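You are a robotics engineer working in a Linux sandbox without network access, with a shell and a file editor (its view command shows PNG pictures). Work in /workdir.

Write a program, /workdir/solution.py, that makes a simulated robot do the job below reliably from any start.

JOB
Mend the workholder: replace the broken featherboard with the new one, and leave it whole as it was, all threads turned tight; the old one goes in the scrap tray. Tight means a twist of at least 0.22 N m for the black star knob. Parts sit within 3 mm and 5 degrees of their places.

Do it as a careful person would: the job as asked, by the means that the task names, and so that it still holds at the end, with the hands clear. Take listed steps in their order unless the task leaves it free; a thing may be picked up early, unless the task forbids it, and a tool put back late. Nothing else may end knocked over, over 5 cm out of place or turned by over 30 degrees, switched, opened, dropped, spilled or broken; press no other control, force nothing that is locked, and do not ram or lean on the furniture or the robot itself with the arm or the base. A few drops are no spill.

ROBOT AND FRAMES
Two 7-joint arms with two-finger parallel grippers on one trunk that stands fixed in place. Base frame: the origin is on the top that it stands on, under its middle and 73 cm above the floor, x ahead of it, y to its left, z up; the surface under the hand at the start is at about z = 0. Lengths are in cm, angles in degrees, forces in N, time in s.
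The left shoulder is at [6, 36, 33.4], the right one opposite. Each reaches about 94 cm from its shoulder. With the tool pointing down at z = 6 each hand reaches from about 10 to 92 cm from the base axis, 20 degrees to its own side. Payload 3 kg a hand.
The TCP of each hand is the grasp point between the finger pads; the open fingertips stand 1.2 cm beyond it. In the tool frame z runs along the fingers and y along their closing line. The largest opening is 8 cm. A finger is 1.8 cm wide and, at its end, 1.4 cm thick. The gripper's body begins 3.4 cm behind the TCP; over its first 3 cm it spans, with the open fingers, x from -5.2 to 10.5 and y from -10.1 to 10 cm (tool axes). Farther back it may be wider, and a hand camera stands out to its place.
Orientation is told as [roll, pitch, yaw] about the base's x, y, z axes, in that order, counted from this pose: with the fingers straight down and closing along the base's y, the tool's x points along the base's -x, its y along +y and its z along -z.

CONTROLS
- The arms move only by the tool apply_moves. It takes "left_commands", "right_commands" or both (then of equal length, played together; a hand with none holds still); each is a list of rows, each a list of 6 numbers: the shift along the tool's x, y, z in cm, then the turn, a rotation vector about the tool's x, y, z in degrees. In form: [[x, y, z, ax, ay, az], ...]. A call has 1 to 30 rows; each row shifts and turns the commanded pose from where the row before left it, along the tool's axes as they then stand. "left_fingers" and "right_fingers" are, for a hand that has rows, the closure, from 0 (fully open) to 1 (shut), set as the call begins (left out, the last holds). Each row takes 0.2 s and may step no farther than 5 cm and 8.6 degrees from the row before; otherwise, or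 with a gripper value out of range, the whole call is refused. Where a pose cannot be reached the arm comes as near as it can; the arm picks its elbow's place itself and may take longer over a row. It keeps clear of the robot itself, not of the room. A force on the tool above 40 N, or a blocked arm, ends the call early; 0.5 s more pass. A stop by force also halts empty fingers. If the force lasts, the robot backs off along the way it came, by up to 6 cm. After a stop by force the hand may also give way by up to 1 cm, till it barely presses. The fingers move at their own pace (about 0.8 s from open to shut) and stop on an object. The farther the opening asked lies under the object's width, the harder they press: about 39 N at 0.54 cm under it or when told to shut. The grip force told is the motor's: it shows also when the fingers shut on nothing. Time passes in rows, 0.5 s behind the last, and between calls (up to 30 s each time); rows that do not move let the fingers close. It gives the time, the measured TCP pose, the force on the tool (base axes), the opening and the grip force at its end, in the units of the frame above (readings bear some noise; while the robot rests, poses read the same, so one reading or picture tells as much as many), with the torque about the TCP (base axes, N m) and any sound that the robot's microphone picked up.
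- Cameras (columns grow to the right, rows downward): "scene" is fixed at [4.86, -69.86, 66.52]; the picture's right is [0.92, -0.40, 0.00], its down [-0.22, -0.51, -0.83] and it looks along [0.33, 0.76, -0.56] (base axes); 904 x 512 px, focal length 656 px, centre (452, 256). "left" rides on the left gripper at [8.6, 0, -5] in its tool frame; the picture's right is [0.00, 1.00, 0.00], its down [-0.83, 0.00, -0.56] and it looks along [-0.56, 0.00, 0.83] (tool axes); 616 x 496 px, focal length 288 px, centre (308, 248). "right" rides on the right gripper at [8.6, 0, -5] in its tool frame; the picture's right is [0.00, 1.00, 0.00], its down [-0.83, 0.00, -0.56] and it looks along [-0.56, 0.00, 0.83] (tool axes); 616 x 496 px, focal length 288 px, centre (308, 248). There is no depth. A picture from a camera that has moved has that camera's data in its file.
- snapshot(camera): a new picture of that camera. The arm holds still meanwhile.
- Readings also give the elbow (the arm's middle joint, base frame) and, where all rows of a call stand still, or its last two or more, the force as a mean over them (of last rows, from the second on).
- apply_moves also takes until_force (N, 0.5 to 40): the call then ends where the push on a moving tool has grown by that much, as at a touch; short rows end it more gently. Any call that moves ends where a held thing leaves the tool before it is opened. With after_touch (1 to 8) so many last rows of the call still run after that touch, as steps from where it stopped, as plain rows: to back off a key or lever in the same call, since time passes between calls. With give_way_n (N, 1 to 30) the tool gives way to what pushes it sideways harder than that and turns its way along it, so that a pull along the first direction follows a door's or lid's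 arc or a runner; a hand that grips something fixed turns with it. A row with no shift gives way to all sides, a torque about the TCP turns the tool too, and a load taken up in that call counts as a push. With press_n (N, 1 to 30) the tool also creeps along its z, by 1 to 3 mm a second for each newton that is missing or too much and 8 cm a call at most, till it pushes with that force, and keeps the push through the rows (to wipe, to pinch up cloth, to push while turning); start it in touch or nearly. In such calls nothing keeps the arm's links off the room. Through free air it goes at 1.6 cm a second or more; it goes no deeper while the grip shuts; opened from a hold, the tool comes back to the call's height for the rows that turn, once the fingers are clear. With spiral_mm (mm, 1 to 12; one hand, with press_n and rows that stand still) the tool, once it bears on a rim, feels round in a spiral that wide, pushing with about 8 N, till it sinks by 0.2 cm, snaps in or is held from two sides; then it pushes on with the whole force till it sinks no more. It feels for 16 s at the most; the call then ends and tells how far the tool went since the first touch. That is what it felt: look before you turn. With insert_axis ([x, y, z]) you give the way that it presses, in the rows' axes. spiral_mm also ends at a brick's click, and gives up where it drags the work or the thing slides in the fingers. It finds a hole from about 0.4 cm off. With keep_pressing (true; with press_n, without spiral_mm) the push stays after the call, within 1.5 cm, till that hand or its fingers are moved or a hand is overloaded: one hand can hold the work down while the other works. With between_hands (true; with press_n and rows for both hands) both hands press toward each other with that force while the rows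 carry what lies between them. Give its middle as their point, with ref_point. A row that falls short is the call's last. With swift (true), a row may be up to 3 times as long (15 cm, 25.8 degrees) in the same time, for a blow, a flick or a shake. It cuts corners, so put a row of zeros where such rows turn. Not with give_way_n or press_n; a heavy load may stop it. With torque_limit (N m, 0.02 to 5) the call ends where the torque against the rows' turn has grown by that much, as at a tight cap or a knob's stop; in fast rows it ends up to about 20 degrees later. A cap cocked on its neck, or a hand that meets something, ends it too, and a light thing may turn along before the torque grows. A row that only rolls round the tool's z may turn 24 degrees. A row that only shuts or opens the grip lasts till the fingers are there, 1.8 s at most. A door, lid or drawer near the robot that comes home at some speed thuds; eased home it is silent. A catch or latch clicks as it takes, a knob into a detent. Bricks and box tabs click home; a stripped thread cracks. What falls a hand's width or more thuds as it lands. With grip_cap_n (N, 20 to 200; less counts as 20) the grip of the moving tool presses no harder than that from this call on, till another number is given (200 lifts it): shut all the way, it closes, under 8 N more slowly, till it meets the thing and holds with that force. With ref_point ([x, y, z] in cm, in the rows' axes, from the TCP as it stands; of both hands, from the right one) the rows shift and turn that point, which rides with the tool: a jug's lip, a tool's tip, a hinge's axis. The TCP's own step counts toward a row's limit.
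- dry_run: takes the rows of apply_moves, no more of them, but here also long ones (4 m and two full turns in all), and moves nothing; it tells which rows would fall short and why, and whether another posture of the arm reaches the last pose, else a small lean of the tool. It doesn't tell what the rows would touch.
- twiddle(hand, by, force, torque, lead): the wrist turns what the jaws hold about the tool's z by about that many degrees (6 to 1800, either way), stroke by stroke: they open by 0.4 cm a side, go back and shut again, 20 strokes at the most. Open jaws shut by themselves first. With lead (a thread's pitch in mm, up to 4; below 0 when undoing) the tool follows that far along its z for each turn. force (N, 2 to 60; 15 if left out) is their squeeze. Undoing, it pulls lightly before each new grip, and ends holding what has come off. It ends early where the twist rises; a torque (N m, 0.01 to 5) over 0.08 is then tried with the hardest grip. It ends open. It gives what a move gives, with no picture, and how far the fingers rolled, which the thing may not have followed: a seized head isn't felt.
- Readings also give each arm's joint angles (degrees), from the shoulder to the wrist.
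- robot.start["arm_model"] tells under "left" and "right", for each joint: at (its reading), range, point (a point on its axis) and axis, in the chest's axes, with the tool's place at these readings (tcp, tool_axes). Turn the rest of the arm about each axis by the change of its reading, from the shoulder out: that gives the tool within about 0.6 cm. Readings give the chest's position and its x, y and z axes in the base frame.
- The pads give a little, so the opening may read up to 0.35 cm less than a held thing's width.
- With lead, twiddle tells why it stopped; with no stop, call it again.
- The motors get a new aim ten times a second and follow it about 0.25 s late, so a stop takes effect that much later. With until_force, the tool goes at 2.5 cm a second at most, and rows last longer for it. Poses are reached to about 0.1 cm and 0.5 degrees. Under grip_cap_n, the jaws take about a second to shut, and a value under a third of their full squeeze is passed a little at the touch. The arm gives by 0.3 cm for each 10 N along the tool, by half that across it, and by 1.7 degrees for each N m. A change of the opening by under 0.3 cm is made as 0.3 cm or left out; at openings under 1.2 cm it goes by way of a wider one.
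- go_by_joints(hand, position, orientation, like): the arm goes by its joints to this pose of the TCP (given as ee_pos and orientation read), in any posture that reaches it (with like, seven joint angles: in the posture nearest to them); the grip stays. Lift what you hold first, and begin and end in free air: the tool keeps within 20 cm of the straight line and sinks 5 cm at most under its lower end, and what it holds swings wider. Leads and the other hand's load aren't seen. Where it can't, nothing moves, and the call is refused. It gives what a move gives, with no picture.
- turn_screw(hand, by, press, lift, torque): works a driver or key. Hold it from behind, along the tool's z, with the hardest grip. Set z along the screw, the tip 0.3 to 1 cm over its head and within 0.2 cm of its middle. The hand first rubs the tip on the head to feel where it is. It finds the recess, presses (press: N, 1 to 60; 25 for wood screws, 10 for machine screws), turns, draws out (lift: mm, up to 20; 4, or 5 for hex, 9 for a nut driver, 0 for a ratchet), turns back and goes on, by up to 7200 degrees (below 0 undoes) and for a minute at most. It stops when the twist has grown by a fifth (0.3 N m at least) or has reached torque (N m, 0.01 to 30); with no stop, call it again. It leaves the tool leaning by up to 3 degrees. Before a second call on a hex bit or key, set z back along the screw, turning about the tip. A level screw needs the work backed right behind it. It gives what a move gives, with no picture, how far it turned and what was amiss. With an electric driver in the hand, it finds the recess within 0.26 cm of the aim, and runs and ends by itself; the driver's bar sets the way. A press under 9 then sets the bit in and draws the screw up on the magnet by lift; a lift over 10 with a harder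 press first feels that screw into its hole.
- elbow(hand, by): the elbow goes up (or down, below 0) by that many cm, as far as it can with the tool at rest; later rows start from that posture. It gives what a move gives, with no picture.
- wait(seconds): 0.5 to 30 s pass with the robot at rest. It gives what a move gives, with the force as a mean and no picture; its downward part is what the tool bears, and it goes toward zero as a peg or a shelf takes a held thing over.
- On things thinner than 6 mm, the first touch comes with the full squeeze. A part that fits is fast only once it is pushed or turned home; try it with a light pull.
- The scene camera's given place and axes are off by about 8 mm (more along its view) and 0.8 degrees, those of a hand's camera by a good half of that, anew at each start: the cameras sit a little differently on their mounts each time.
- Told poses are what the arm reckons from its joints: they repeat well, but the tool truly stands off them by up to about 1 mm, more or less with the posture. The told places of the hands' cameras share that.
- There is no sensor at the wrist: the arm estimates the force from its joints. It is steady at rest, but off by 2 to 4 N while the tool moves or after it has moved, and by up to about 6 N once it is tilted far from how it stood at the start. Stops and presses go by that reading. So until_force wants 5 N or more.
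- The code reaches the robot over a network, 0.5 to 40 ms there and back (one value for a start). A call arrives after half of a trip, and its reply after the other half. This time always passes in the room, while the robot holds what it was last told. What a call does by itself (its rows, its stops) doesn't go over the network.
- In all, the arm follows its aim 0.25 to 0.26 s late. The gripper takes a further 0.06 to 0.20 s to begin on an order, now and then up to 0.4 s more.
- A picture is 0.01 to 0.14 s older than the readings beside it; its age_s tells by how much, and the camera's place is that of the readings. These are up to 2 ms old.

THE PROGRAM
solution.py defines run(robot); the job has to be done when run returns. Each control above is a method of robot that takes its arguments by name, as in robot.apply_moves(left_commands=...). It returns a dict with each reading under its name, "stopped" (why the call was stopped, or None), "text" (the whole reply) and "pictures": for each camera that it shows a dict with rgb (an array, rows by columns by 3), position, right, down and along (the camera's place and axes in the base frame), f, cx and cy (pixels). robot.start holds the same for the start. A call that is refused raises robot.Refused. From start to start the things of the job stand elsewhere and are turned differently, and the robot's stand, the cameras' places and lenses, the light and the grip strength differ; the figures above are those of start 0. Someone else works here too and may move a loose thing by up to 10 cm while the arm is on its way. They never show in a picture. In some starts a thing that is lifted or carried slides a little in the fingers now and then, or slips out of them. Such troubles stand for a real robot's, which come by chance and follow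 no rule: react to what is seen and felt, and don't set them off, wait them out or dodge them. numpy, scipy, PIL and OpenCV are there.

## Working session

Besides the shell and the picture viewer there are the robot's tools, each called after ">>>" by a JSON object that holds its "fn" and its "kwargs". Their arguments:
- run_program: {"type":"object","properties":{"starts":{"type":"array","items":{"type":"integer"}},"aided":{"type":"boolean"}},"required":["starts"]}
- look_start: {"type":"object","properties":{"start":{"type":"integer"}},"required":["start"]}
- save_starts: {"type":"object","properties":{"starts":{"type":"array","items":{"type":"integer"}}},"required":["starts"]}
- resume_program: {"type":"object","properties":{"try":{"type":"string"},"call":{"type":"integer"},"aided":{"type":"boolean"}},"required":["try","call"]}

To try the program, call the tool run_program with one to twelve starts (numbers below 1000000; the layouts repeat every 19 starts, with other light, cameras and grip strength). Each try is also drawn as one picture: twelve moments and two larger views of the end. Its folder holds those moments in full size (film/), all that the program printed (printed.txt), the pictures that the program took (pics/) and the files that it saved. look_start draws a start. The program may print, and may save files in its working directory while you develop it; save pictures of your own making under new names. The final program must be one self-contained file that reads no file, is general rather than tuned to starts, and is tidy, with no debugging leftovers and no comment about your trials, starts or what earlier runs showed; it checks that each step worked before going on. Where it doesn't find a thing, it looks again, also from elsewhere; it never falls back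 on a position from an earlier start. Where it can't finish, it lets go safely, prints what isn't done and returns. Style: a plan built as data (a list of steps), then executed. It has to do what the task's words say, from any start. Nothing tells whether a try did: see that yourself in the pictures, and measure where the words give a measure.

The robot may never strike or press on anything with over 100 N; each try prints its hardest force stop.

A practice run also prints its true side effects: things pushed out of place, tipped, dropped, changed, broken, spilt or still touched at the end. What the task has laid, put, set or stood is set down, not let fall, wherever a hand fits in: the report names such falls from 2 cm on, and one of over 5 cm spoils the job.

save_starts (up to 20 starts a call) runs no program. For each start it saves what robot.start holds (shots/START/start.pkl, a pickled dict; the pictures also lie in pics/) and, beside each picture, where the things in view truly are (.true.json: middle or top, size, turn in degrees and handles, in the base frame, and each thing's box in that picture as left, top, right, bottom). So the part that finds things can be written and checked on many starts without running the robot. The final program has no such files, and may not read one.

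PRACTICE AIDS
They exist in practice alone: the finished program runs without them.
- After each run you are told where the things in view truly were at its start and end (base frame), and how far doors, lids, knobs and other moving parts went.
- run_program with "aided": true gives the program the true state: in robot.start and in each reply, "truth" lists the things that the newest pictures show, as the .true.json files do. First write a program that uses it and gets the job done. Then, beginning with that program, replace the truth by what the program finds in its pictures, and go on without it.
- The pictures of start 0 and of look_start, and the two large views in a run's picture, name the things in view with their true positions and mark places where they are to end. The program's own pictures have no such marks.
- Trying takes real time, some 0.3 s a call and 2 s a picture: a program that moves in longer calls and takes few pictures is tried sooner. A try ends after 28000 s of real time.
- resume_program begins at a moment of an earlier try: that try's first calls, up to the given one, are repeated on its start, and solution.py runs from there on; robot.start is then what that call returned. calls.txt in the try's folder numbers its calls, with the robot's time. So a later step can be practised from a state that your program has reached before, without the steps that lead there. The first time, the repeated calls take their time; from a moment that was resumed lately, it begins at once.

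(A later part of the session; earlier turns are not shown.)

>>> {"fn": "run_program", "kwargs": {"starts": [112,113,114,115,116,117,118,119,120,121,122,123], "aided": false}}

```text
start 112: the program ran to its end; ended at 1009 s after 468 calls; force stops 1, the hardest at 40 N; side effects: none; picture: runs/031_start112/film.png
truly, at the start (base frame, cm): new featherboard middle [27.3, -31.2, 0.7], turned -34.0 degrees; walnut spacer middle [40.5, 5.5, 4.2], turned -90.0 degrees; orange featherboard middle [40.5, 2.1, 5.9], turned -90.0 degrees; thick brass washer middle [40.5, 9.5, 7.0], turned -90.0 degrees; thick brass washer middle [40.5, 1.5, 7.0], turned -90.0 degrees; black star knob middle [40.5, 9.5, 8.7], turned -90.0 degrees; black star knob middle [40.5, 1.5, 8.7], turned -90.0 degrees; broken featherboard middle [40.5, 2.1, 2.5], turned -90.0 degrees; feather scrap top [39.5, 32.1, 0.4], turned -90.0 degrees; featherboard leaflet middle [59.7, 3.3, 13.3], turned -92.0 degrees; scrap tray middle [39.5, 32.1, 1.5], turned -90.0 degrees
truly, at the end (base frame, cm): new featherboard middle [40.4, 2.0, 2.5], turned -90.0 degrees; walnut spacer middle [40.5, 5.6, 4.2], turned -89.0 degrees; orange featherboard middle [40.5, 2.0, 5.9], turned -90.0 degrees; thick brass washer middle [40.5, 9.5, 7.0], turned -97.0 degrees; thick brass washer middle [40.5, 1.5, 7.0], turned -82.0 degrees; black star knob middle [40.5, 9.5, 8.7], turned -133.0 degrees; black star knob middle [40.5, 1.5, 8.7], turned 180.0 degrees; broken featherboard middle [39.3, 31.9, 1.1], turned 180.0 degrees; feather scrap top [39.5, 32.1, 0.4], turned -90.0 degrees
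The workholder is mended.

start 113: the program ran to its end; ended at 1015 s after 465 calls; force stops 0; side effects: none; picture: runs/031_start113/film.png
truly, at the start (base frame, cm): new featherboard middle [26.8, -18.3, 0.7], turned -71.0 degrees; orange featherboard middle [40.5, -7.9, 5.9], turned -90.0 degrees; thick brass washer middle [40.5, -0.5, 7.0], turned -90.0 degrees; thick brass washer middle [40.5, -8.5, 7.0], turned -90.0 degrees; black star knob middle [40.5, -0.5, 8.7], turned -90.0 degrees; black star knob middle [40.5, -8.5, 8.7], turned -90.0 degrees; broken featherboard middle [40.5, -7.9, 2.5], turned -90.0 degrees; feather scrap top [33.6, 19.5, 0.4], turned -114.0 degrees; featherboard leaflet middle [63.7, -8.2, 13.3], turned -91.0 degrees; scrap tray middle [33.6, 19.5, 1.5], turned -114.0 degrees
truly, at the end (base frame, cm): new featherboard middle [40.5, -7.9, 2.5], turned -90.0 degrees; walnut spacer middle [40.6, -4.5, 4.2], turned -90.0 degrees; orange featherboard middle [40.6, -8.0, 5.9], turned -90.0 degrees; thick brass washer middle [40.5, -0.5, 7.0], turned 113.0 degrees; thick brass washer middle [40.6, -8.5, 7.0], turned -96.0 degrees; black star knob middle [40.5, -0.5, 8.7], turned -3.0 degrees; black star knob middle [40.5, -8.5, 8.7], turned -1.0 degrees; broken featherboard middle [33.5, 19.3, 1.1], turned 155.0 degrees; feather scrap top [33.6, 19.5, 0.4], turned -114.0 degrees
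The workholder is mended.

start 114: the program ran to its end; ended at 982 s after 460 calls; force stops 0; side effects: none; picture: runs/031_start114/film.png
truly, at the start (base frame, cm): new featherboard middle [20.1, -15.5, 0.7], turned 40.0 degrees; walnut spacer middle [40.5, 5.5, 4.2], turned -90.0 degrees; orange featherboard middle [40.5, 2.1, 5.9], turned -90.0 degrees; thick brass washer middle [40.5, 9.5, 7.0], turned -90.0 degrees; thick brass washer middle [40.5, 1.5, 7.0], turned -90.0 degrees; black star knob middle [40.5, 9.5, 8.7], turned -90.0 degrees; black star knob middle [40.5, 1.5, 8.7], turned -90.0 degrees; broken featherboard middle [40.5, 2.1, 2.5], turned -90.0 degrees; feather scrap top [48.2, 34.5, 0.4], turned -74.0 degrees; scrap tray middle [48.2, 34.5, 1.5], turned -74.0 degrees; featherboard leaflet middle [66.5, 2.3, 13.3], turned -92.0 degrees
truly, at the end (base frame, cm): new featherboard middle [40.5, 2.1, 2.5], turned -90.0 degrees; walnut spacer middle [40.4, 5.5, 4.2], turned -90.0 degrees; orange featherboard middle [40.4, 2.0, 5.9], turned -90.0 degrees; thick brass washer middle [40.5, 9.6, 7.0], turned -90.0 degrees; thick brass washer middle [40.4, 1.5, 7.0], turned -97.0 degrees; black star knob middle [40.5, 9.5, 8.7], turned -128.0 degrees; black star knob middle [40.5, 1.5, 8.7], turned 178.0 degrees; broken featherboard middle [48.3, 34.5, 1.1], turned 16.0 degrees; feather scrap top [48.2, 34.5, 0.4], turned -74.0 degrees
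The workholder is mended.

start 115: the program ran to its end; ended at 1026 s after 481 calls; force stops 0; side effects: none; picture: runs/031_start115/film.png
truly, at the start (base frame, cm): new featherboard middle [31.0, -30.3, 0.7], turned -103.0 degrees; orange featherboard middle [35.5, -2.9, 5.9], turned -90.0 degrees; thick brass washer middle [35.5, 4.5, 7.0], turned -90.0 degrees; thick brass washer middle [35.5, -3.5, 7.0], turned -90.0 degrees; black star knob middle [35.5, 4.5, 8.7], turned -90.0 degrees; black star knob middle [35.5, -3.5, 8.7], turned -90.0 degrees; broken featherboard middle [35.5, -2.9, 2.5], turned -90.0 degrees; feather scrap top [25.2, 18.2, 0.4], turned -75.0 degrees; featherboard leaflet middle [55.6, -3.5, 13.3], turned -82.0 degrees
truly, at the end (base frame, cm): new featherboard middle [35.6, -3.0, 2.5], turned -90.0 degrees; walnut spacer middle [35.5, 0.5, 4.2], turned -90.0 degrees; orange featherboard middle [35.6, -2.9, 5.9], turned -90.0 degrees; thick brass washer middle [35.6, 4.5, 7.0], turned -90.0 degrees; thick brass washer middle [35.6, -3.5, 7.0], turned -82.0 degrees; black star knob middle [35.5, 4.5, 8.7], turned 115.0 degrees; black star knob middle [35.5, -3.5, 8.7], turned 56.0 degrees; broken featherboard middle [24.9, 18.1, 1.1], turned -166.0 degrees; feather scrap top [25.2, 18.2, 0.4], turned -75.0 degrees
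The workholder is mended.

start 116: the program ran to its end; ended at 1176 s after 511 calls; force stops 1, the hardest at 40 N; side effects: none; picture: runs/031_start116/film.png
truly, at the start (base frame, cm): new featherboard middle [29.2, -1.4, 0.7], turned 121.0 degrees; walnut spacer middle [35.5, 25.5, 4.2], turned -90.0 degrees; orange featherboard middle [35.5, 22.1, 5.9], turned -90.0 degrees; thick brass washer middle [35.5, 29.5, 7.0], turned -90.0 degrees; thick brass washer middle [35.5, 21.5, 7.0], turned -90.0 degrees; black star knob middle [35.5, 29.5, 8.7], turned -90.0 degrees; black star knob middle [35.5, 21.5, 8.7], turned -90.0 degrees; broken featherboard middle [35.5, 22.1, 2.5], turned -90.0 degrees; feather scrap top [36.4, 50.4, 0.4], turned -90.0 degrees; featherboard leaflet middle [57.9, 18.5, 13.3], turned -102.0 degrees; scrap tray middle [36.4, 50.4, 1.5], turned -90.0 degrees
truly, at the end (base frame, cm): new featherboard middle [35.4, 22.1, 2.5], turned -90.0 degrees; walnut spacer middle [35.5, 25.6, 4.2], turned -90.0 degrees; orange featherboard middle [35.4, 22.0, 5.9], turned -90.0 degrees; thick brass washer middle [35.4, 29.5, 7.0], turned -90.0 degrees; thick brass washer middle [35.5, 21.5, 7.0], turned -83.0 degrees; black star knob middle [35.5, 29.5, 8.7], turned -126.0 degrees; black star knob middle [35.5, 21.5, 8.7], turned -2.0 degrees; broken featherboard middle [36.3, 50.4, 1.1], turned 0.0 degrees; feather scrap top [36.4, 50.4, 0.4], turned -90.0 degrees
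The workholder is mended.

start 117: the program ran to its end; ended at 931 s after 452 calls; force stops 0; side effects: none; picture: runs/031_start117/film.png
truly, at the start (base frame, cm): new featherboard middle [41.0, -37.4, 0.7], turned -111.0 degrees; walnut spacer middle [40.5, -4.5, 4.2], turned -90.0 degrees; orange featherboard middle [40.5, -7.9, 5.9], turned -90.0 degrees; thick brass washer middle [40.5, -0.5, 7.0], turned -90.0 degrees; thick brass washer middle [40.5, -8.5, 7.0], turned -90.0 degrees; black star knob middle [40.5, -0.5, 8.7], turned -90.0 degrees; black star knob middle [40.5, -8.5, 8.7], turned -90.0 degrees; broken featherboard middle [40.5, -7.9, 2.5], turned -90.0 degrees; feather scrap top [34.0, 23.5, 0.4], turned -70.0 degrees; featherboard leaflet middle [64.6, 4.1, 13.3], turned -93.0 degrees; scrap tray middle [34.0, 23.5, 1.5], turned -70.0 degrees
truly, at the end (base frame, cm): new featherboard middle [40.6, -8.0, 2.5], turned -90.0 degrees; walnut spacer middle [40.5, -4.4, 4.2], turned -90.0 degrees; orange featherboard middle [40.5, -7.9, 5.9], turned -90.0 degrees; thick brass washer middle [40.4, -0.5, 7.0], turned -84.0 degrees; thick brass washer middle [40.5, -8.4, 7.0], turned -99.0 degrees; black star knob middle [40.5, -0.5, 8.7], turned 115.0 degrees; black star knob middle [40.5, -8.5, 8.7], turned -65.0 degrees; broken featherboard middle [33.9, 23.5, 1.1], turned -160.0 degrees; feather scrap top [34.0, 23.5, 0.4], turned -70.0 degrees
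The workholder is mended.

start 118: the program ran to its end; ended at 1258 s after 525 calls; force stops 0; side effects: none; picture: runs/031_start118/film.png
truly, at the start (base frame, cm): new featherboard middle [11.6, 14.8, 0.7], turned 51.0 degrees; walnut spacer middle [25.5, 3.5, 4.2], turned -135.0 degrees; orange featherboard middle [23.0, 1.1, 5.9], turned -135.0 degrees; thick brass washer middle [28.3, 6.4, 7.0], turned -135.0 degrees; thick brass washer middle [22.6, 0.7, 7.0], turned -135.0 degrees; black star knob middle [28.3, 6.4, 8.7], turned -135.0 degrees; black star knob middle [22.6, 0.7, 8.7], turned -135.0 degrees; broken featherboard middle [23.0, 1.1, 2.5], turned -135.0 degrees; feather scrap top [42.5, 27.6, 0.4], turned -165.0 degrees; featherboard leaflet middle [44.9, -12.9, 13.3], turned -135.0 degrees; scrap tray middle [42.5, 27.6, 1.5], turned -165.0 degrees
truly, at the end (base frame, cm): new featherboard middle [23.1, 1.1, 2.5], turned -134.0 degrees; walnut spacer middle [25.4, 3.6, 4.2], turned -135.0 degrees; orange featherboard middle [23.1, 1.1, 5.9], turned -135.0 degrees; thick brass washer middle [28.3, 6.3, 7.0], turned -141.0 degrees; thick brass washer middle [22.7, 0.7, 7.0], turned -125.0 degrees; black star knob middle [28.3, 6.4, 8.7], turned -57.0 degrees; black star knob middle [22.6, 0.7, 8.7], turned -55.0 degrees; broken featherboard middle [42.2, 27.9, 1.1], turned 105.0 degrees; feather scrap top [42.4, 27.5, 0.4], turned -165.0 degrees
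The workholder is mended.

start 119: the program ran to its end; ended at 948 s after 444 calls; force stops 0; side effects: none; picture: runs/031_start119/film.png
truly, at the start (base frame, cm): new featherboard middle [41.5, -14.9, 0.7], turned -60.0 degrees; walnut spacer middle [40.5, 20.5, 4.2], turned -90.0 degrees; orange featherboard middle [40.5, 17.1, 5.9], turned -90.0 degrees; thick brass washer middle [40.5, 24.5, 7.0], turned -90.0 degrees; thick brass washer middle [40.5, 16.5, 7.0], turned -90.0 degrees; black star knob middle [40.5, 24.5, 8.7], turned -90.0 degrees; black star knob middle [40.5, 16.5, 8.7], turned -90.0 degrees; broken featherboard middle [40.5, 17.1, 2.5], turned -90.0 degrees; scrap tray middle [35.3, 40.2, 1.5], turned -68.0 degrees; featherboard leaflet middle [64.0, 26.2, 13.3], turned -90.0 degrees
truly, at the end (base frame, cm): new featherboard middle [40.5, 17.1, 2.5], turned -89.0 degrees; walnut spacer middle [40.4, 20.6, 4.2], turned -90.0 degrees; orange featherboard middle [40.5, 17.2, 5.9], turned -90.0 degrees; thick brass washer middle [40.5, 24.6, 7.0], turned -6.0 degrees; thick brass washer middle [40.5, 16.6, 7.0], turned -22.0 degrees; black star knob middle [40.5, 24.5, 8.7], turned 55.0 degrees; black star knob middle [40.5, 16.5, 8.7], turned -120.0 degrees; broken featherboard middle [35.4, 40.4, 1.1], turned -158.0 degrees; feather scrap top [35.3, 40.2, 0.4], turned -68.0 degrees
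The workholder is mended.

start 120: the program ran to its end; ended at 1014 s after 471 calls; force stops 3, the hardest at 40 N; side effects: none; picture: runs/031_start120/film.png
truly, at the start (base frame, cm): new featherboard middle [38.8, -21.7, 0.7], turned -75.0 degrees; walnut spacer middle [40.5, 10.5, 4.2], turned -90.0 degrees; orange featherboard middle [40.5, 7.1, 5.9], turned -90.0 degrees; thick brass washer middle [40.5, 14.5, 7.0], turned -90.0 degrees; thick brass washer middle [40.5, 6.5, 7.0], turned -90.0 degrees; black star knob middle [40.5, 14.5, 8.7], turned -90.0 degrees; black star knob middle [40.5, 6.5, 8.7], turned -90.0 degrees; broken featherboard middle [40.5, 7.1, 2.5], turned -90.0 degrees; feather scrap top [53.1, 32.4, 0.4], turned -95.0 degrees; featherboard leaflet middle [63.6, 1.5, 13.3], turned -94.0 degrees; scrap tray middle [53.1, 32.4, 1.5], turned -95.0 degrees
truly, at the end (base frame, cm): new featherboard middle [40.5, 7.0, 2.5], turned -91.0 degrees; walnut spacer middle [40.6, 10.5, 4.2], turned -90.0 degrees; orange featherboard middle [40.5, 7.1, 5.9], turned -90.0 degrees; thick brass washer middle [40.4, 14.5, 7.0], turned -98.0 degrees; thick brass washer middle [40.4, 6.5, 7.0], turned -38.0 degrees; black star knob middle [40.5, 14.5, 8.7], turned -126.0 degrees; black star knob middle [40.5, 6.5, 8.7], turned 52.0 degrees; broken featherboard middle [53.0, 32.3, 1.1], turned -5.0 degrees; feather scrap top [53.1, 32.4, 0.4], turned -95.0 degrees
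The workholder is mended.

start 121: the program ran to its end; ended at 1199 s after 498 calls; force stops 1, the hardest at 40 N; side effects: none; picture: runs/031_start121/film.png
truly, at the start (base frame, cm): new featherboard middle [20.7, 11.6, 0.7], turned 50.0 degrees; walnut spacer middle [35.5, 40.5, 4.2], turned -90.0 degrees; orange featherboard middle [35.5, 37.1, 5.9], turned -90.0 degrees; thick brass washer middle [35.5, 44.5, 7.0], turned -90.0 degrees; thick brass washer middle [35.5, 36.5, 7.0], turned -90.0 degrees; black star knob middle [35.5, 44.5, 8.7], turned -90.0 degrees; black star knob middle [35.5, 36.5, 8.7], turned -90.0 degrees; broken featherboard middle [35.5, 37.1, 2.5], turned -90.0 degrees; feather scrap top [21.7, 65.9, 0.4], turned -56.0 degrees; featherboard leaflet middle [59.1, 44.5, 13.3], turned -91.0 degrees; scrap tray middle [21.7, 65.9, 1.5], turned -56.0 degrees
truly, at the end (base frame, cm): new featherboard middle [35.5, 37.2, 2.5], turned -90.0 degrees; walnut spacer middle [35.4, 40.5, 4.2], turned -90.0 degrees; orange featherboard middle [35.6, 37.0, 5.9], turned -90.0 degrees; thick brass washer middle [35.4, 44.5, 7.0], turned -142.0 degrees; thick brass washer middle [35.4, 36.5, 7.0], turned 158.0 degrees; black star knob middle [35.4, 79.6, 1.4], turned 150.0 degrees; black star knob middle [35.5, 36.5, 9.5], turned -83.0 degrees; broken featherboard middle [21.6, 66.2, 1.1], turned -146.0 degrees; featherboard leaflet middle [59.1, 44.5, 13.3], turned -91.0 degrees; scrap tray middle [21.7, 65.9, 1.5], turned -56.0 degrees
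Stopped: the left hand was stopped. Not done: screw_on front knob; screw_on rear knob; withdraw

start 122: the program ran to its end; ended at 1064 s after 492 calls; force stops 0; side effects: none; picture: runs/031_start122/film.png
truly, at the start (base frame, cm): new featherboard middle [34.2, -27.4, 0.7], turned 164.0 degrees; orange featherboard middle [40.5, -7.9, 5.9], turned -90.0 degrees; thick brass washer middle [40.5, -0.5, 7.0], turned -90.0 degrees; thick brass washer middle [40.5, -8.5, 7.0], turned -90.0 degrees; black star knob middle [40.5, -0.5, 8.7], turned -90.0 degrees; black star knob middle [40.5, -8.5, 8.7], turned -90.0 degrees; broken featherboard middle [40.5, -7.9, 2.5], turned -90.0 degrees; feather scrap top [26.7, 17.8, 0.4], turned -87.0 degrees; featherboard leaflet middle [60.6, -8.3, 13.3], turned -77.0 degrees
truly, at the end (base frame, cm): new featherboard middle [40.5, -8.0, 2.5], turned -90.0 degrees; walnut spacer middle [40.5, -4.4, 4.2], turned -90.0 degrees; orange featherboard middle [40.5, -7.9, 5.9], turned -90.0 degrees; thick brass washer middle [40.6, -0.4, 7.0], turned -157.0 degrees; thick brass washer middle [40.6, -8.5, 7.0], turned -50.0 degrees; black star knob middle [40.5, -0.5, 8.7], turned 115.0 degrees; black star knob middle [40.5, -8.5, 8.7], turned 179.0 degrees; broken featherboard middle [27.3, 17.7, 1.1], turned -177.0 degrees; feather scrap top [26.7, 17.8, 0.4], turned -87.0 degrees
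The workholder is mended.

start 123: the program ran to its end; ended at 1244 s after 516 calls; force stops 0; side effects: none; picture: runs/031_start123/film.png
truly, at the start (base frame, cm): new featherboard middle [19.6, -15.2, 0.7], turned 140.0 degrees; walnut spacer middle [32.5, 10.6, 4.2], turned -135.0 degrees; orange featherboard middle [30.1, 8.2, 5.9], turned -135.0 degrees; thick brass washer middle [35.4, 13.4, 7.0], turned -135.0 degrees; thick brass washer middle [29.7, 7.8, 7.0], turned -135.0 degrees; black star knob middle [35.4, 13.4, 8.7], turned -135.0 degrees; black star knob middle [29.7, 7.8, 8.7], turned -135.0 degrees; broken featherboard middle [30.1, 8.2, 2.5], turned -135.0 degrees; feather scrap top [52.6, 34.3, 0.4], turned -138.0 degrees; featherboard leaflet middle [51.9, -6.4, 13.3], turned -133.0 degrees; scrap tray middle [52.6, 34.3, 1.5], turned -138.0 degrees
truly, at the end (base frame, cm): new featherboard middle [30.1, 8.2, 2.5], turned -135.0 degrees; walnut spacer middle [32.5, 10.5, 4.2], turned -135.0 degrees; orange featherboard middle [30.1, 8.1, 5.9], turned -135.0 degrees; thick brass washer middle [35.4, 13.4, 7.0], turned -74.0 degrees; thick brass washer middle [29.8, 7.8, 7.0], turned -130.0 degrees; black star knob middle [35.4, 13.4, 8.7], turned -44.0 degrees; black star knob middle [29.7, 7.8, 8.7], turned -55.0 degrees; broken featherboard middle [52.9, 34.3, 1.1], turned -48.0 degrees; feather scrap top [52.6, 34.3, 0.4], turned -138.0 degrees
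The workholder is mended.
```

```bash
cd /workdir && ls runs/031_start121 && cat runs/031_start121/printed.txt | tail -5 && tail -45 runs/031_start121/calls.txt && ls runs/031_start121/pics | tail -12 && ls dev dev/src && wc -l dev/src/* && cat dev/build.sh
```

```text
calls.txt
film
film.png
pics
printed.txt
solution.py
Stopped: the left hand was stopped. Not done: screw_on front knob; screw_on rear knob; withdraw
454 1142.2 s go_by_joints
455 1142.3 s snapshot
456 1146.8 s apply_moves
457 1148.5 s apply_moves
458 1150.5 s apply_moves
459 1151.9 s apply_moves
460 1154.5 s apply_moves
461 1159.0 s go_by_joints
462 1159.0 s snapshot
463 1162.9 s apply_moves
464 1164.0 s apply_moves
465 1165.1 s apply_moves
466 1167.0 s apply_moves
467 1173.4 s apply_moves
468 1174.9 s apply_moves
469 1175.6 s apply_moves
470 1176.6 s apply_moves
471 1177.4 s apply_moves
472 1178.3 s apply_moves
473 1179.1 s apply_moves
474 1180.2 s apply_moves
475 1180.9 s apply_moves
476 1182.2 s apply_moves
477 1182.9 s apply_moves
478 1183.7 s apply_moves
479 1184.4 s apply_moves
480 1185.2 s apply_moves
481 1185.9 s apply_moves
482 1186.6 s apply_moves
483 1187.4 s apply_moves
484 1188.5 s apply_moves
485 1189.2 s apply_moves
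486 1189.9 s apply_moves
487 1190.7 s apply_moves
488 1191.4 s apply_moves
489 1192.1 s apply_moves
490 1192.9 s apply_moves
491 1193.6 s apply_moves
492 1194.4 s apply_moves
493 1195.1 s apply_moves
494 1195.8 s apply_moves
495 1196.6 s apply_moves
496 1197.3 s apply_moves
497 1198.1 s apply_moves
498 1198.8 s apply_moves
482_left.json
482_left.png
487_left.json
487_left.png
496_left.json
496_left.png
505_left.json
505_left.png
507_left.json
507_left.png
515_left.json
515_left.png
dev:
base.py
build.sh
bundle.pkl
bundle.py
calls.py
colstat.py
data.py
e1.py
e10.py
e11.py
e12.py
e2.py
e3.py
e4.py
e5.py
e6.py
e7.py
e8.py
e9.py
ed.py
final_v1.py
harness.py
hh.sh
hunts.py
inj_alley.py
inj_drag.py
inj_drop.py
inj_flip.py
inj_lift.py
lay.pkl
lg.sh
lib.py
mix.py
mklay.py
mont.py
mount0.pkl
mount1.pkl
mount11.pkl
mount2.pkl
mount3.pkl
mount4.pkl
mount6.pkl
mount9.pkl
ortho.py
ov.sh
plansim.py
probe_hand.py
rect.py
slips.py
src
src_v1
src_v2
src_v3
src_v4
src_v5
src_v6
src_v7
sv.py
sv.sh
sv2.py
t1.py
t10.py
t11.py
t12.py
t13.py
t14.py
t15.py
t16.py
t17.py
t18.py
t19.py
t2.py
t20.py
t21.py
t22.py
t23.py
t24.py
t25.py
t26.py
t27.py
t28.py
t3.py
t4.py
t5.py
t6.py
t7.py
t8.py
t9.py
tr.sh

dev/src:
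a_geometry.py
b_vision.py
c_arm.py
d_scene.py
e_job.py
  348 dev/src/a_geometry.py
  327 dev/src/b_vision.py
  244 dev/src/c_arm.py
  419 dev/src/d_scene.py
  681 dev/src/e_job.py
 2019 total
#!/bin/sh
cd /workdir
if [ "$1" = final ]; then cat dev/src/[a-z]_*.py > solution.py; else cat dev/src/[a-z]_*.py dev/harness.py > solution.py; fi
python3 -c "import ast;ast.parse(open('solution.py').read())" && wc -l solution.py
```

View /workdir/runs/031_start121/film.png

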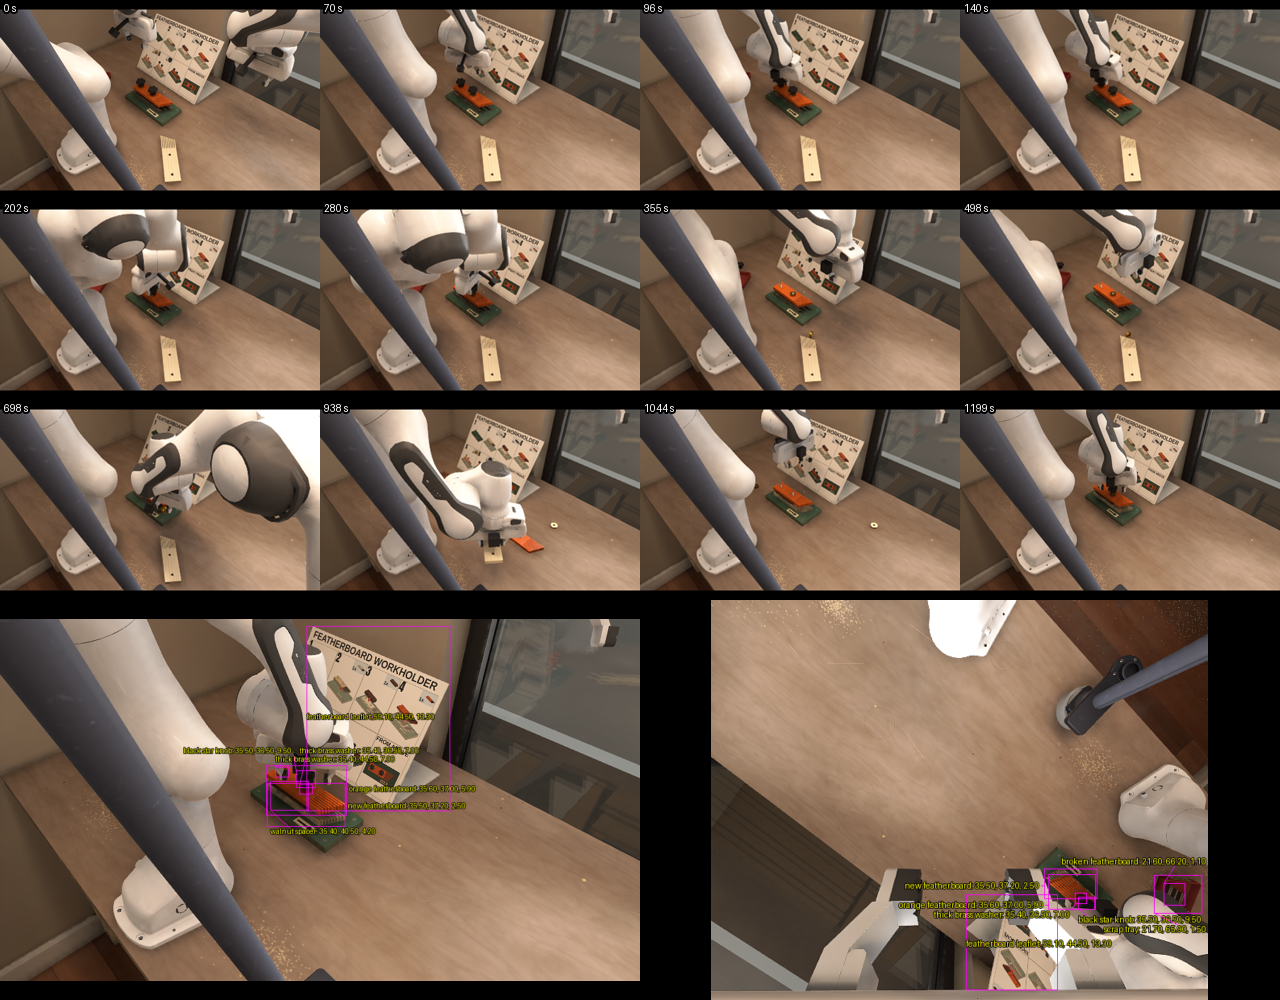

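```bash
cd /workdir && cat dev/src/c_arm.py
```

```text
# ---------------------------------------------------------------- the arms

DOWN = pose(pitch=180)     # the tool with its fingers straight down
WRIST_BACK = 20.7          # the wrist's centre lies this far behind the TCP
WRIST_SIDE = 8.8           # and this far toward the shoulder
UPPER_ARM = 32.7           # from the shoulder to the elbow
FOREARM = 39.3             # from the elbow to the wrist's centre
KINKS = (14.6, 12.1)       # the angles between these two lines and the axes of their links
MIDDLE_ROLL = -45.0        # the middle of the last joint's range
SLANTED = 160.0            # the lean below which the tool counts as slanted; straight down is 180
SLOP = 0.3                 # how far the tool may stay behind its aim


class Trouble(Exception):
    """Something did not go as planned; the step may be tried again."""


def body_points():
    """Points on a roomy envelope of the gripper's body, its camera and the wrist, in tool axes."""
    layers = [at_height(grid(np.linspace(-5.2, 4, 7), np.linspace(-10.1, 10.1, 15)), -4.1),
              at_height(grid(np.linspace(5, 10.5, 5), (-2.5, 0, 2.5)), -3.4)]
    for z in (-7, -11):
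        layers.append(at_height(along_outline(rectangle(-5.2, 4, -10.1, 10.1), 2.5)[0], z))
        layers.append(at_height(rectangle(6, 10.5, -2.5, 2.5), z))
    return np.vstack(layers + [at_height(circle(9, count=14), z) for z in (-14, -20, -26, -32)])


def hull_points():
    """Points on the bare outline of the same parts, for tight spots."""
    slab = grid((-2.3, 0, 2.3), np.linspace(-10.3, 10.3, 15), (-3.4, -4.5, -6, -8, -11, -14.5))
    box = grid((-5.3, -4, -3), (-1.7, 0, 1.7), np.linspace(-8.1, -4.5, 6))
    boom = ((3.5, -8.5), (5.4, -7.6), (7.3, -6.3), (8.4, -5.5), (9.5, -4.8), (10.3, -5.8), (11, -6.9))
    camera = [(x, y, z) for x, z in boom for y in (-1.4, 0, 1.4)]
    return np.vstack([slab, box, camera] + [at_height(circle(4.8, count=12), z) for z in range(-11, -33, -3)])


def finger_points(opening):
    thickness = ((1.2, 1.4), (0.4, 1.6), (-0.5, 1.9), (-1.5, 2.5), (-2.8, 2.8))
    return np.array([(x, side * (opening / 2 + share * thick), z) for z, thick in thickness
                     for x in (-0.9, 0, 0.9) for share in (0, 0.5, 1) for side in (-1, 1)])


BODY = body_points()
HULL = hull_points()
WRIST_BALL = 7 * unit(grid(span(3, 2), span(3, 2), span(3, 2)))


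def camera_of(picture):
    frame = pose(*picture["position"])
    frame[:3, :3] = Rotation.from_matrix(np.c_[picture["right"], picture["down"], picture["along"]]).as_matrix()
    return frame


def line_to(start, goal, stride, turn=7.5):
    """Poses on the straight way to the goal, at most a stride and a turn apart."""
    step = step_between(start, goal)
    count = int(np.ceil(max(np.linalg.norm(step[:3]) / stride, np.linalg.norm(step[3:]) / turn, 1e-6)))
    return [start @ twists(step * (i + 1) / count) for i in range(count)]


class Arm:
    """One arm with its hand and camera. The aim is the pose that it was last told."""

    def __init__(self, robot, side):
        self.robot, self.side, self.reply = robot, side, robot.start
        self.sense = 1 if side == "left" else -1
        self.model = robot.start["arm_model"][side]
        self.pivots = np.add(robot.start["chest position"], self.model["point"])
        self.shoulder = self.pivots[1]
        self.aim = self.home = self.tool
        self.lens = inverse(self.tool) @ camera_of(robot.start["pictures"][side])
        self.mount = np.eye(4)
        self.calibrated = False
        self.part = None       # what the hand holds
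        self.grasp = None      # its pose in tool axes
        self.pinch = 0.0       # and the opening at which it was gripped
        self.stopover = None   # places on the table for it, if it has to be taken anew on its way
        self.balked = []       # the poses that the hand has failed to reach

    def read(self, name):
        return np.array(self.reply[f"{self.side}_{name}"], float)

    @property
    def tool(self):
        roll, pitch, yaw = self.read("orientation")
        return pose(*self.read("ee_pos"), yaw, pitch, roll) @ DOWN

    @property
    def opening(self):
        return float(self.read("grip_width"))

    @property
    def joints(self):
        return self.read("joint angles")

    def polar(self, point):
        """The level distance and the bearing of a point from the shoulder."""
        offset = point[..., :2] - self.shoulder[:2]
        return length(offset), heading(offset)

    def tool_at(self, radius, bearing, z, roll, tilt=0.0):
        """The tool's pose from its place round the shoulder, its roll, and its tilt toward the shoulder."""
        return (pose(*self.shoulder[:2], z, bearing) @ pose(radius, pitch=tilt)
                @ pose(yaw=self.sense * roll) @ DOWN)

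    def lookout(self, swing=0.0, roll=0.0, tilt=22.0):
        """A pose high over the table in front of the arm's base; as it is, also the place to rest."""
        bearing = self.polar(self.home[:3, 3])[1] - self.sense * swing
        return self.tool_at(44 - WRIST_BACK * np.sin(np.radians(tilt)), bearing, 56, roll, tilt)

    def posture(self, tool):
        """Roughly the joint angles for a pose with the elbow straight up, and the wrist's place."""
        ahead = tool[..., :3, 2]
        wrist = tool[..., :3, 3] - WRIST_BACK * ahead - self.shoulder
        pitch = np.arcsin((unit(wrist[..., :2]) * ahead[..., :2]).sum(-1))
        out, up = length(wrist[..., :2]) - WRIST_SIDE * np.cos(pitch), wrist[..., 2] - WRIST_SIDE * np.sin(pitch)
        distance, slope = np.hypot(out, up), np.degrees(np.arctan2(out, up))
        upper = slope - corner(distance, UPPER_ARM, FOREARM) - KINKS[0]
        lower = slope + corner(distance, FOREARM, UPPER_ARM) + KINKS[1]
        tilt = unit(np.cross((0, 0, -1), ahead) + 1e-12) * (180 - lean(tool))[..., None]
        yaw = heading(Rotation.from_rotvec(-tilt, degrees=True).apply(-tool[..., :3, 0]))
        roll = MIDDLE_ROLL + wrapped(self.sense * (yaw - heading(wrist)) - MIDDLE_ROLL)
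        joints = (-self.sense * heading(wrist), upper, 0, lower - upper, 0, 180 - lower - np.degrees(pitch), roll)
        return np.stack(np.broadcast_arrays(*joints), -1), wrist

    def strain(self, tool):
        """0 where the arm reaches with ease; 1 where it meets a limit or the trunk, or its elbow juts out."""
        joints, wrist = self.posture(tool)
        swing, upper, _, fold, _, bend, roll = np.moveaxis(joints, -1, 0)
        outward = unit(wrist[..., :2])
        along = np.clip(-outward @ self.shoulder[:2], 0, length(wrist[..., :2]))
        trunk = length(self.shoulder[:2] + along[..., None] * outward)
        jut = UPPER_ARM * np.sin(np.radians(np.maximum(-upper, 0))) * np.sin(np.radians(swing))
        limits = ((fold - 165) / 12, (74 - fold) / 26, (-2 - bend) / 22, (np.abs(roll - MIDDLE_ROLL) - 105) / 45,
                  (np.abs(swing) - 100) / 30, (12 - trunk) / 8, (jut - 7) / 5)
        return np.maximum(np.max(limits, axis=0), 0)

    def hull(self, tool):
        """Points on the bare outline of the hand, and of the wrist's joints where a slant brings them low."""
        inward = unit(placed(inverse(tool), np.r_[self.shoulder[:2], tool[2, 3] + 40]) * (1, 1, 0))
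        wrist = [WRIST_BALL + WRIST_SIDE * inward - (0, 0, WRIST_BACK)] if lean(tool) < SLANTED else []
        return placed(tool, np.vstack([HULL, *wrist]))

    def tools_at(self, joints):
        """The tool's poses for rows of joint angles."""
        tools = np.eye(4)
        for pivot, axis, turns in zip(self.pivots, self.model["axis"], (joints - self.model["at"]).T):
            frames = twists(np.outer(turns, np.r_[0, 0, 0, axis]))
            frames[:, :3, 3] = pivot - frames[:, :3, :3] @ pivot
            tools = tools @ frames
        return tools @ self.home

    def joints_for(self, tool, like=None):
        """The joint angles for a pose, near the given ones or else with the elbow up or a little inward."""
        def misses(joints):
            miss = step_between(tool, self.tools_at(joints[None])[0])
            return np.r_[miss[:3], miss[3:] / 3, (joints - like) / 300]

        if like is None:
            like = self.posture(tool)[0]
            like[4] = 4 * max(like[3] - 170, 0)
        limits = np.transpose(self.model["range"]) + ((1,), (-1,))
        return least_squares(misses, np.clip(like, *limits), bounds=limits, ftol=1e-3).x

    def call(self, control, **arguments):
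        """Uses a control of this arm; gives why it stopped, or an empty string."""
        self.reply = getattr(self.robot, control)(hand=self.side, **arguments)
        self.aim = self.tool
        return self.reply["stopped"] or ""

    def follow(self, path, **options):
        """Moves through the poses; gives why it stopped, or an empty string."""
        for first in range(0, len(path), 30):
            poses = [self.aim] + list(path[first:first + 30])
            rows = [np.round(step_between(a, b), 5).tolist() for a, b in zip(poses, poses[1:])]
            self.reply = self.robot.apply_moves(**{f"{self.side}_commands": rows}, **options)
            stopped = self.reply["stopped"] or ("out of reach" if "out of reach" in self.reply["text"] else "")
            if "on the row's line" in stopped:
                way = unit(poses[-1][:3, 3] - poses[0][:3, 3] + 1e-9)
                self.aim = shifted(poses[0], *way * ((self.tool - poses[0])[:3, 3] @ way))
            elif stopped or "press_n" in options:
                self.aim = self.tool
            else:
                self.aim = poses[-1]
            if stopped:
                return stopped
        return ""

    def glide(self, goal, stride=2.0, **options):
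        return self.follow(line_to(self.aim, goal, stride), **options)

    def fingers(self, opening):
        self.follow([self.aim], **{f"{self.side}_fingers": float(np.clip(1 - opening / 8, 0, 1))})

    def press(self, force, path=None, **options):
        """Pushes straight down with a force, at rest or along a path."""
        return self.follow(path or [self.aim] * 10, press_n=force, insert_axis=(-self.aim[2, :3]).tolist(), **options)

    def swing(self, goal, joints):
        """Goes to a pose by the joints, or if that is refused along the same way; gives why it stopped."""
        roll, pitch, yaw = Rotation.from_matrix((goal @ DOWN)[:3, :3]).as_euler("xyz", degrees=True).tolist()
        try:
            stopped = self.call("go_by_joints", position=goal[:3, 3].tolist(), orientation=[roll, pitch, yaw],
                                like=joints.tolist())
        except self.robot.Refused:
            corners = [self.aim, *self.tools_at(np.linspace(self.joints, joints, 7))[1:-1], goal]
            return self.follow([tool for leg in zip(corners, corners[1:]) for tool in line_to(*leg, 3)])
        self.aim = self.aim if stopped else goal
        return stopped

    def settle(self):
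        """In free air, lets the reading correct the aim; gives by about how much that was off."""
        miss = step_between(self.aim, self.tool)
        off = max(length(miss[:3]), length(miss[3:]) / 6)
        self.aim = self.aim @ twists(miss * (0.4 if off < SLOP else 1))
        return off

    def look(self, blocks=(), with_part=True):
        """A view from the hand's camera, in which the fingers and the blocks hide what lies behind."""
        picture = self.robot.snapshot(camera=self.side)["pictures"][self.side]
        told = camera_of(picture)
        view = View(picture, told @ self.mount)
        view.tool = told @ inverse(self.lens)
        view.own = self.in_the_way(view.tool, with_part)
        return view.veil(view.own + list(blocks))

    def share_in_sight(self, tool, points, blocks):
        """The share of the points that the camera would see from this pose."""
        camera = tool @ self.lens
        rays = placed(inverse(camera), points)
        picture = self.robot.start["pictures"][self.side]
        framed = (np.abs(rays[:, :2]) * picture["f"] < 0.93 * rays[:, 2:] * (picture["cx"], picture["cy"])).all(1)
        blocks = blocks_at(inverse(camera), blocks + self.in_the_way(tool))
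        return float((framed & (first_hit(rays, blocks) > 0.95)).mean())

    def in_the_way(self, tool, with_part=True):
        """The blocks of the fingers and of what they hold, as far as they hide things from the camera."""
        blocks = [block(rectangle(-1.3, 1.3, *sorted((side * self.opening / 2, side * 14))), -4, 1.4)
                  for side in (-1, 1)]
        if self.part and with_part:
            blocks += blocks_at(self.grasp, self.part.kind.shape.blocks)
        return blocks_at(tool, blocks)
```

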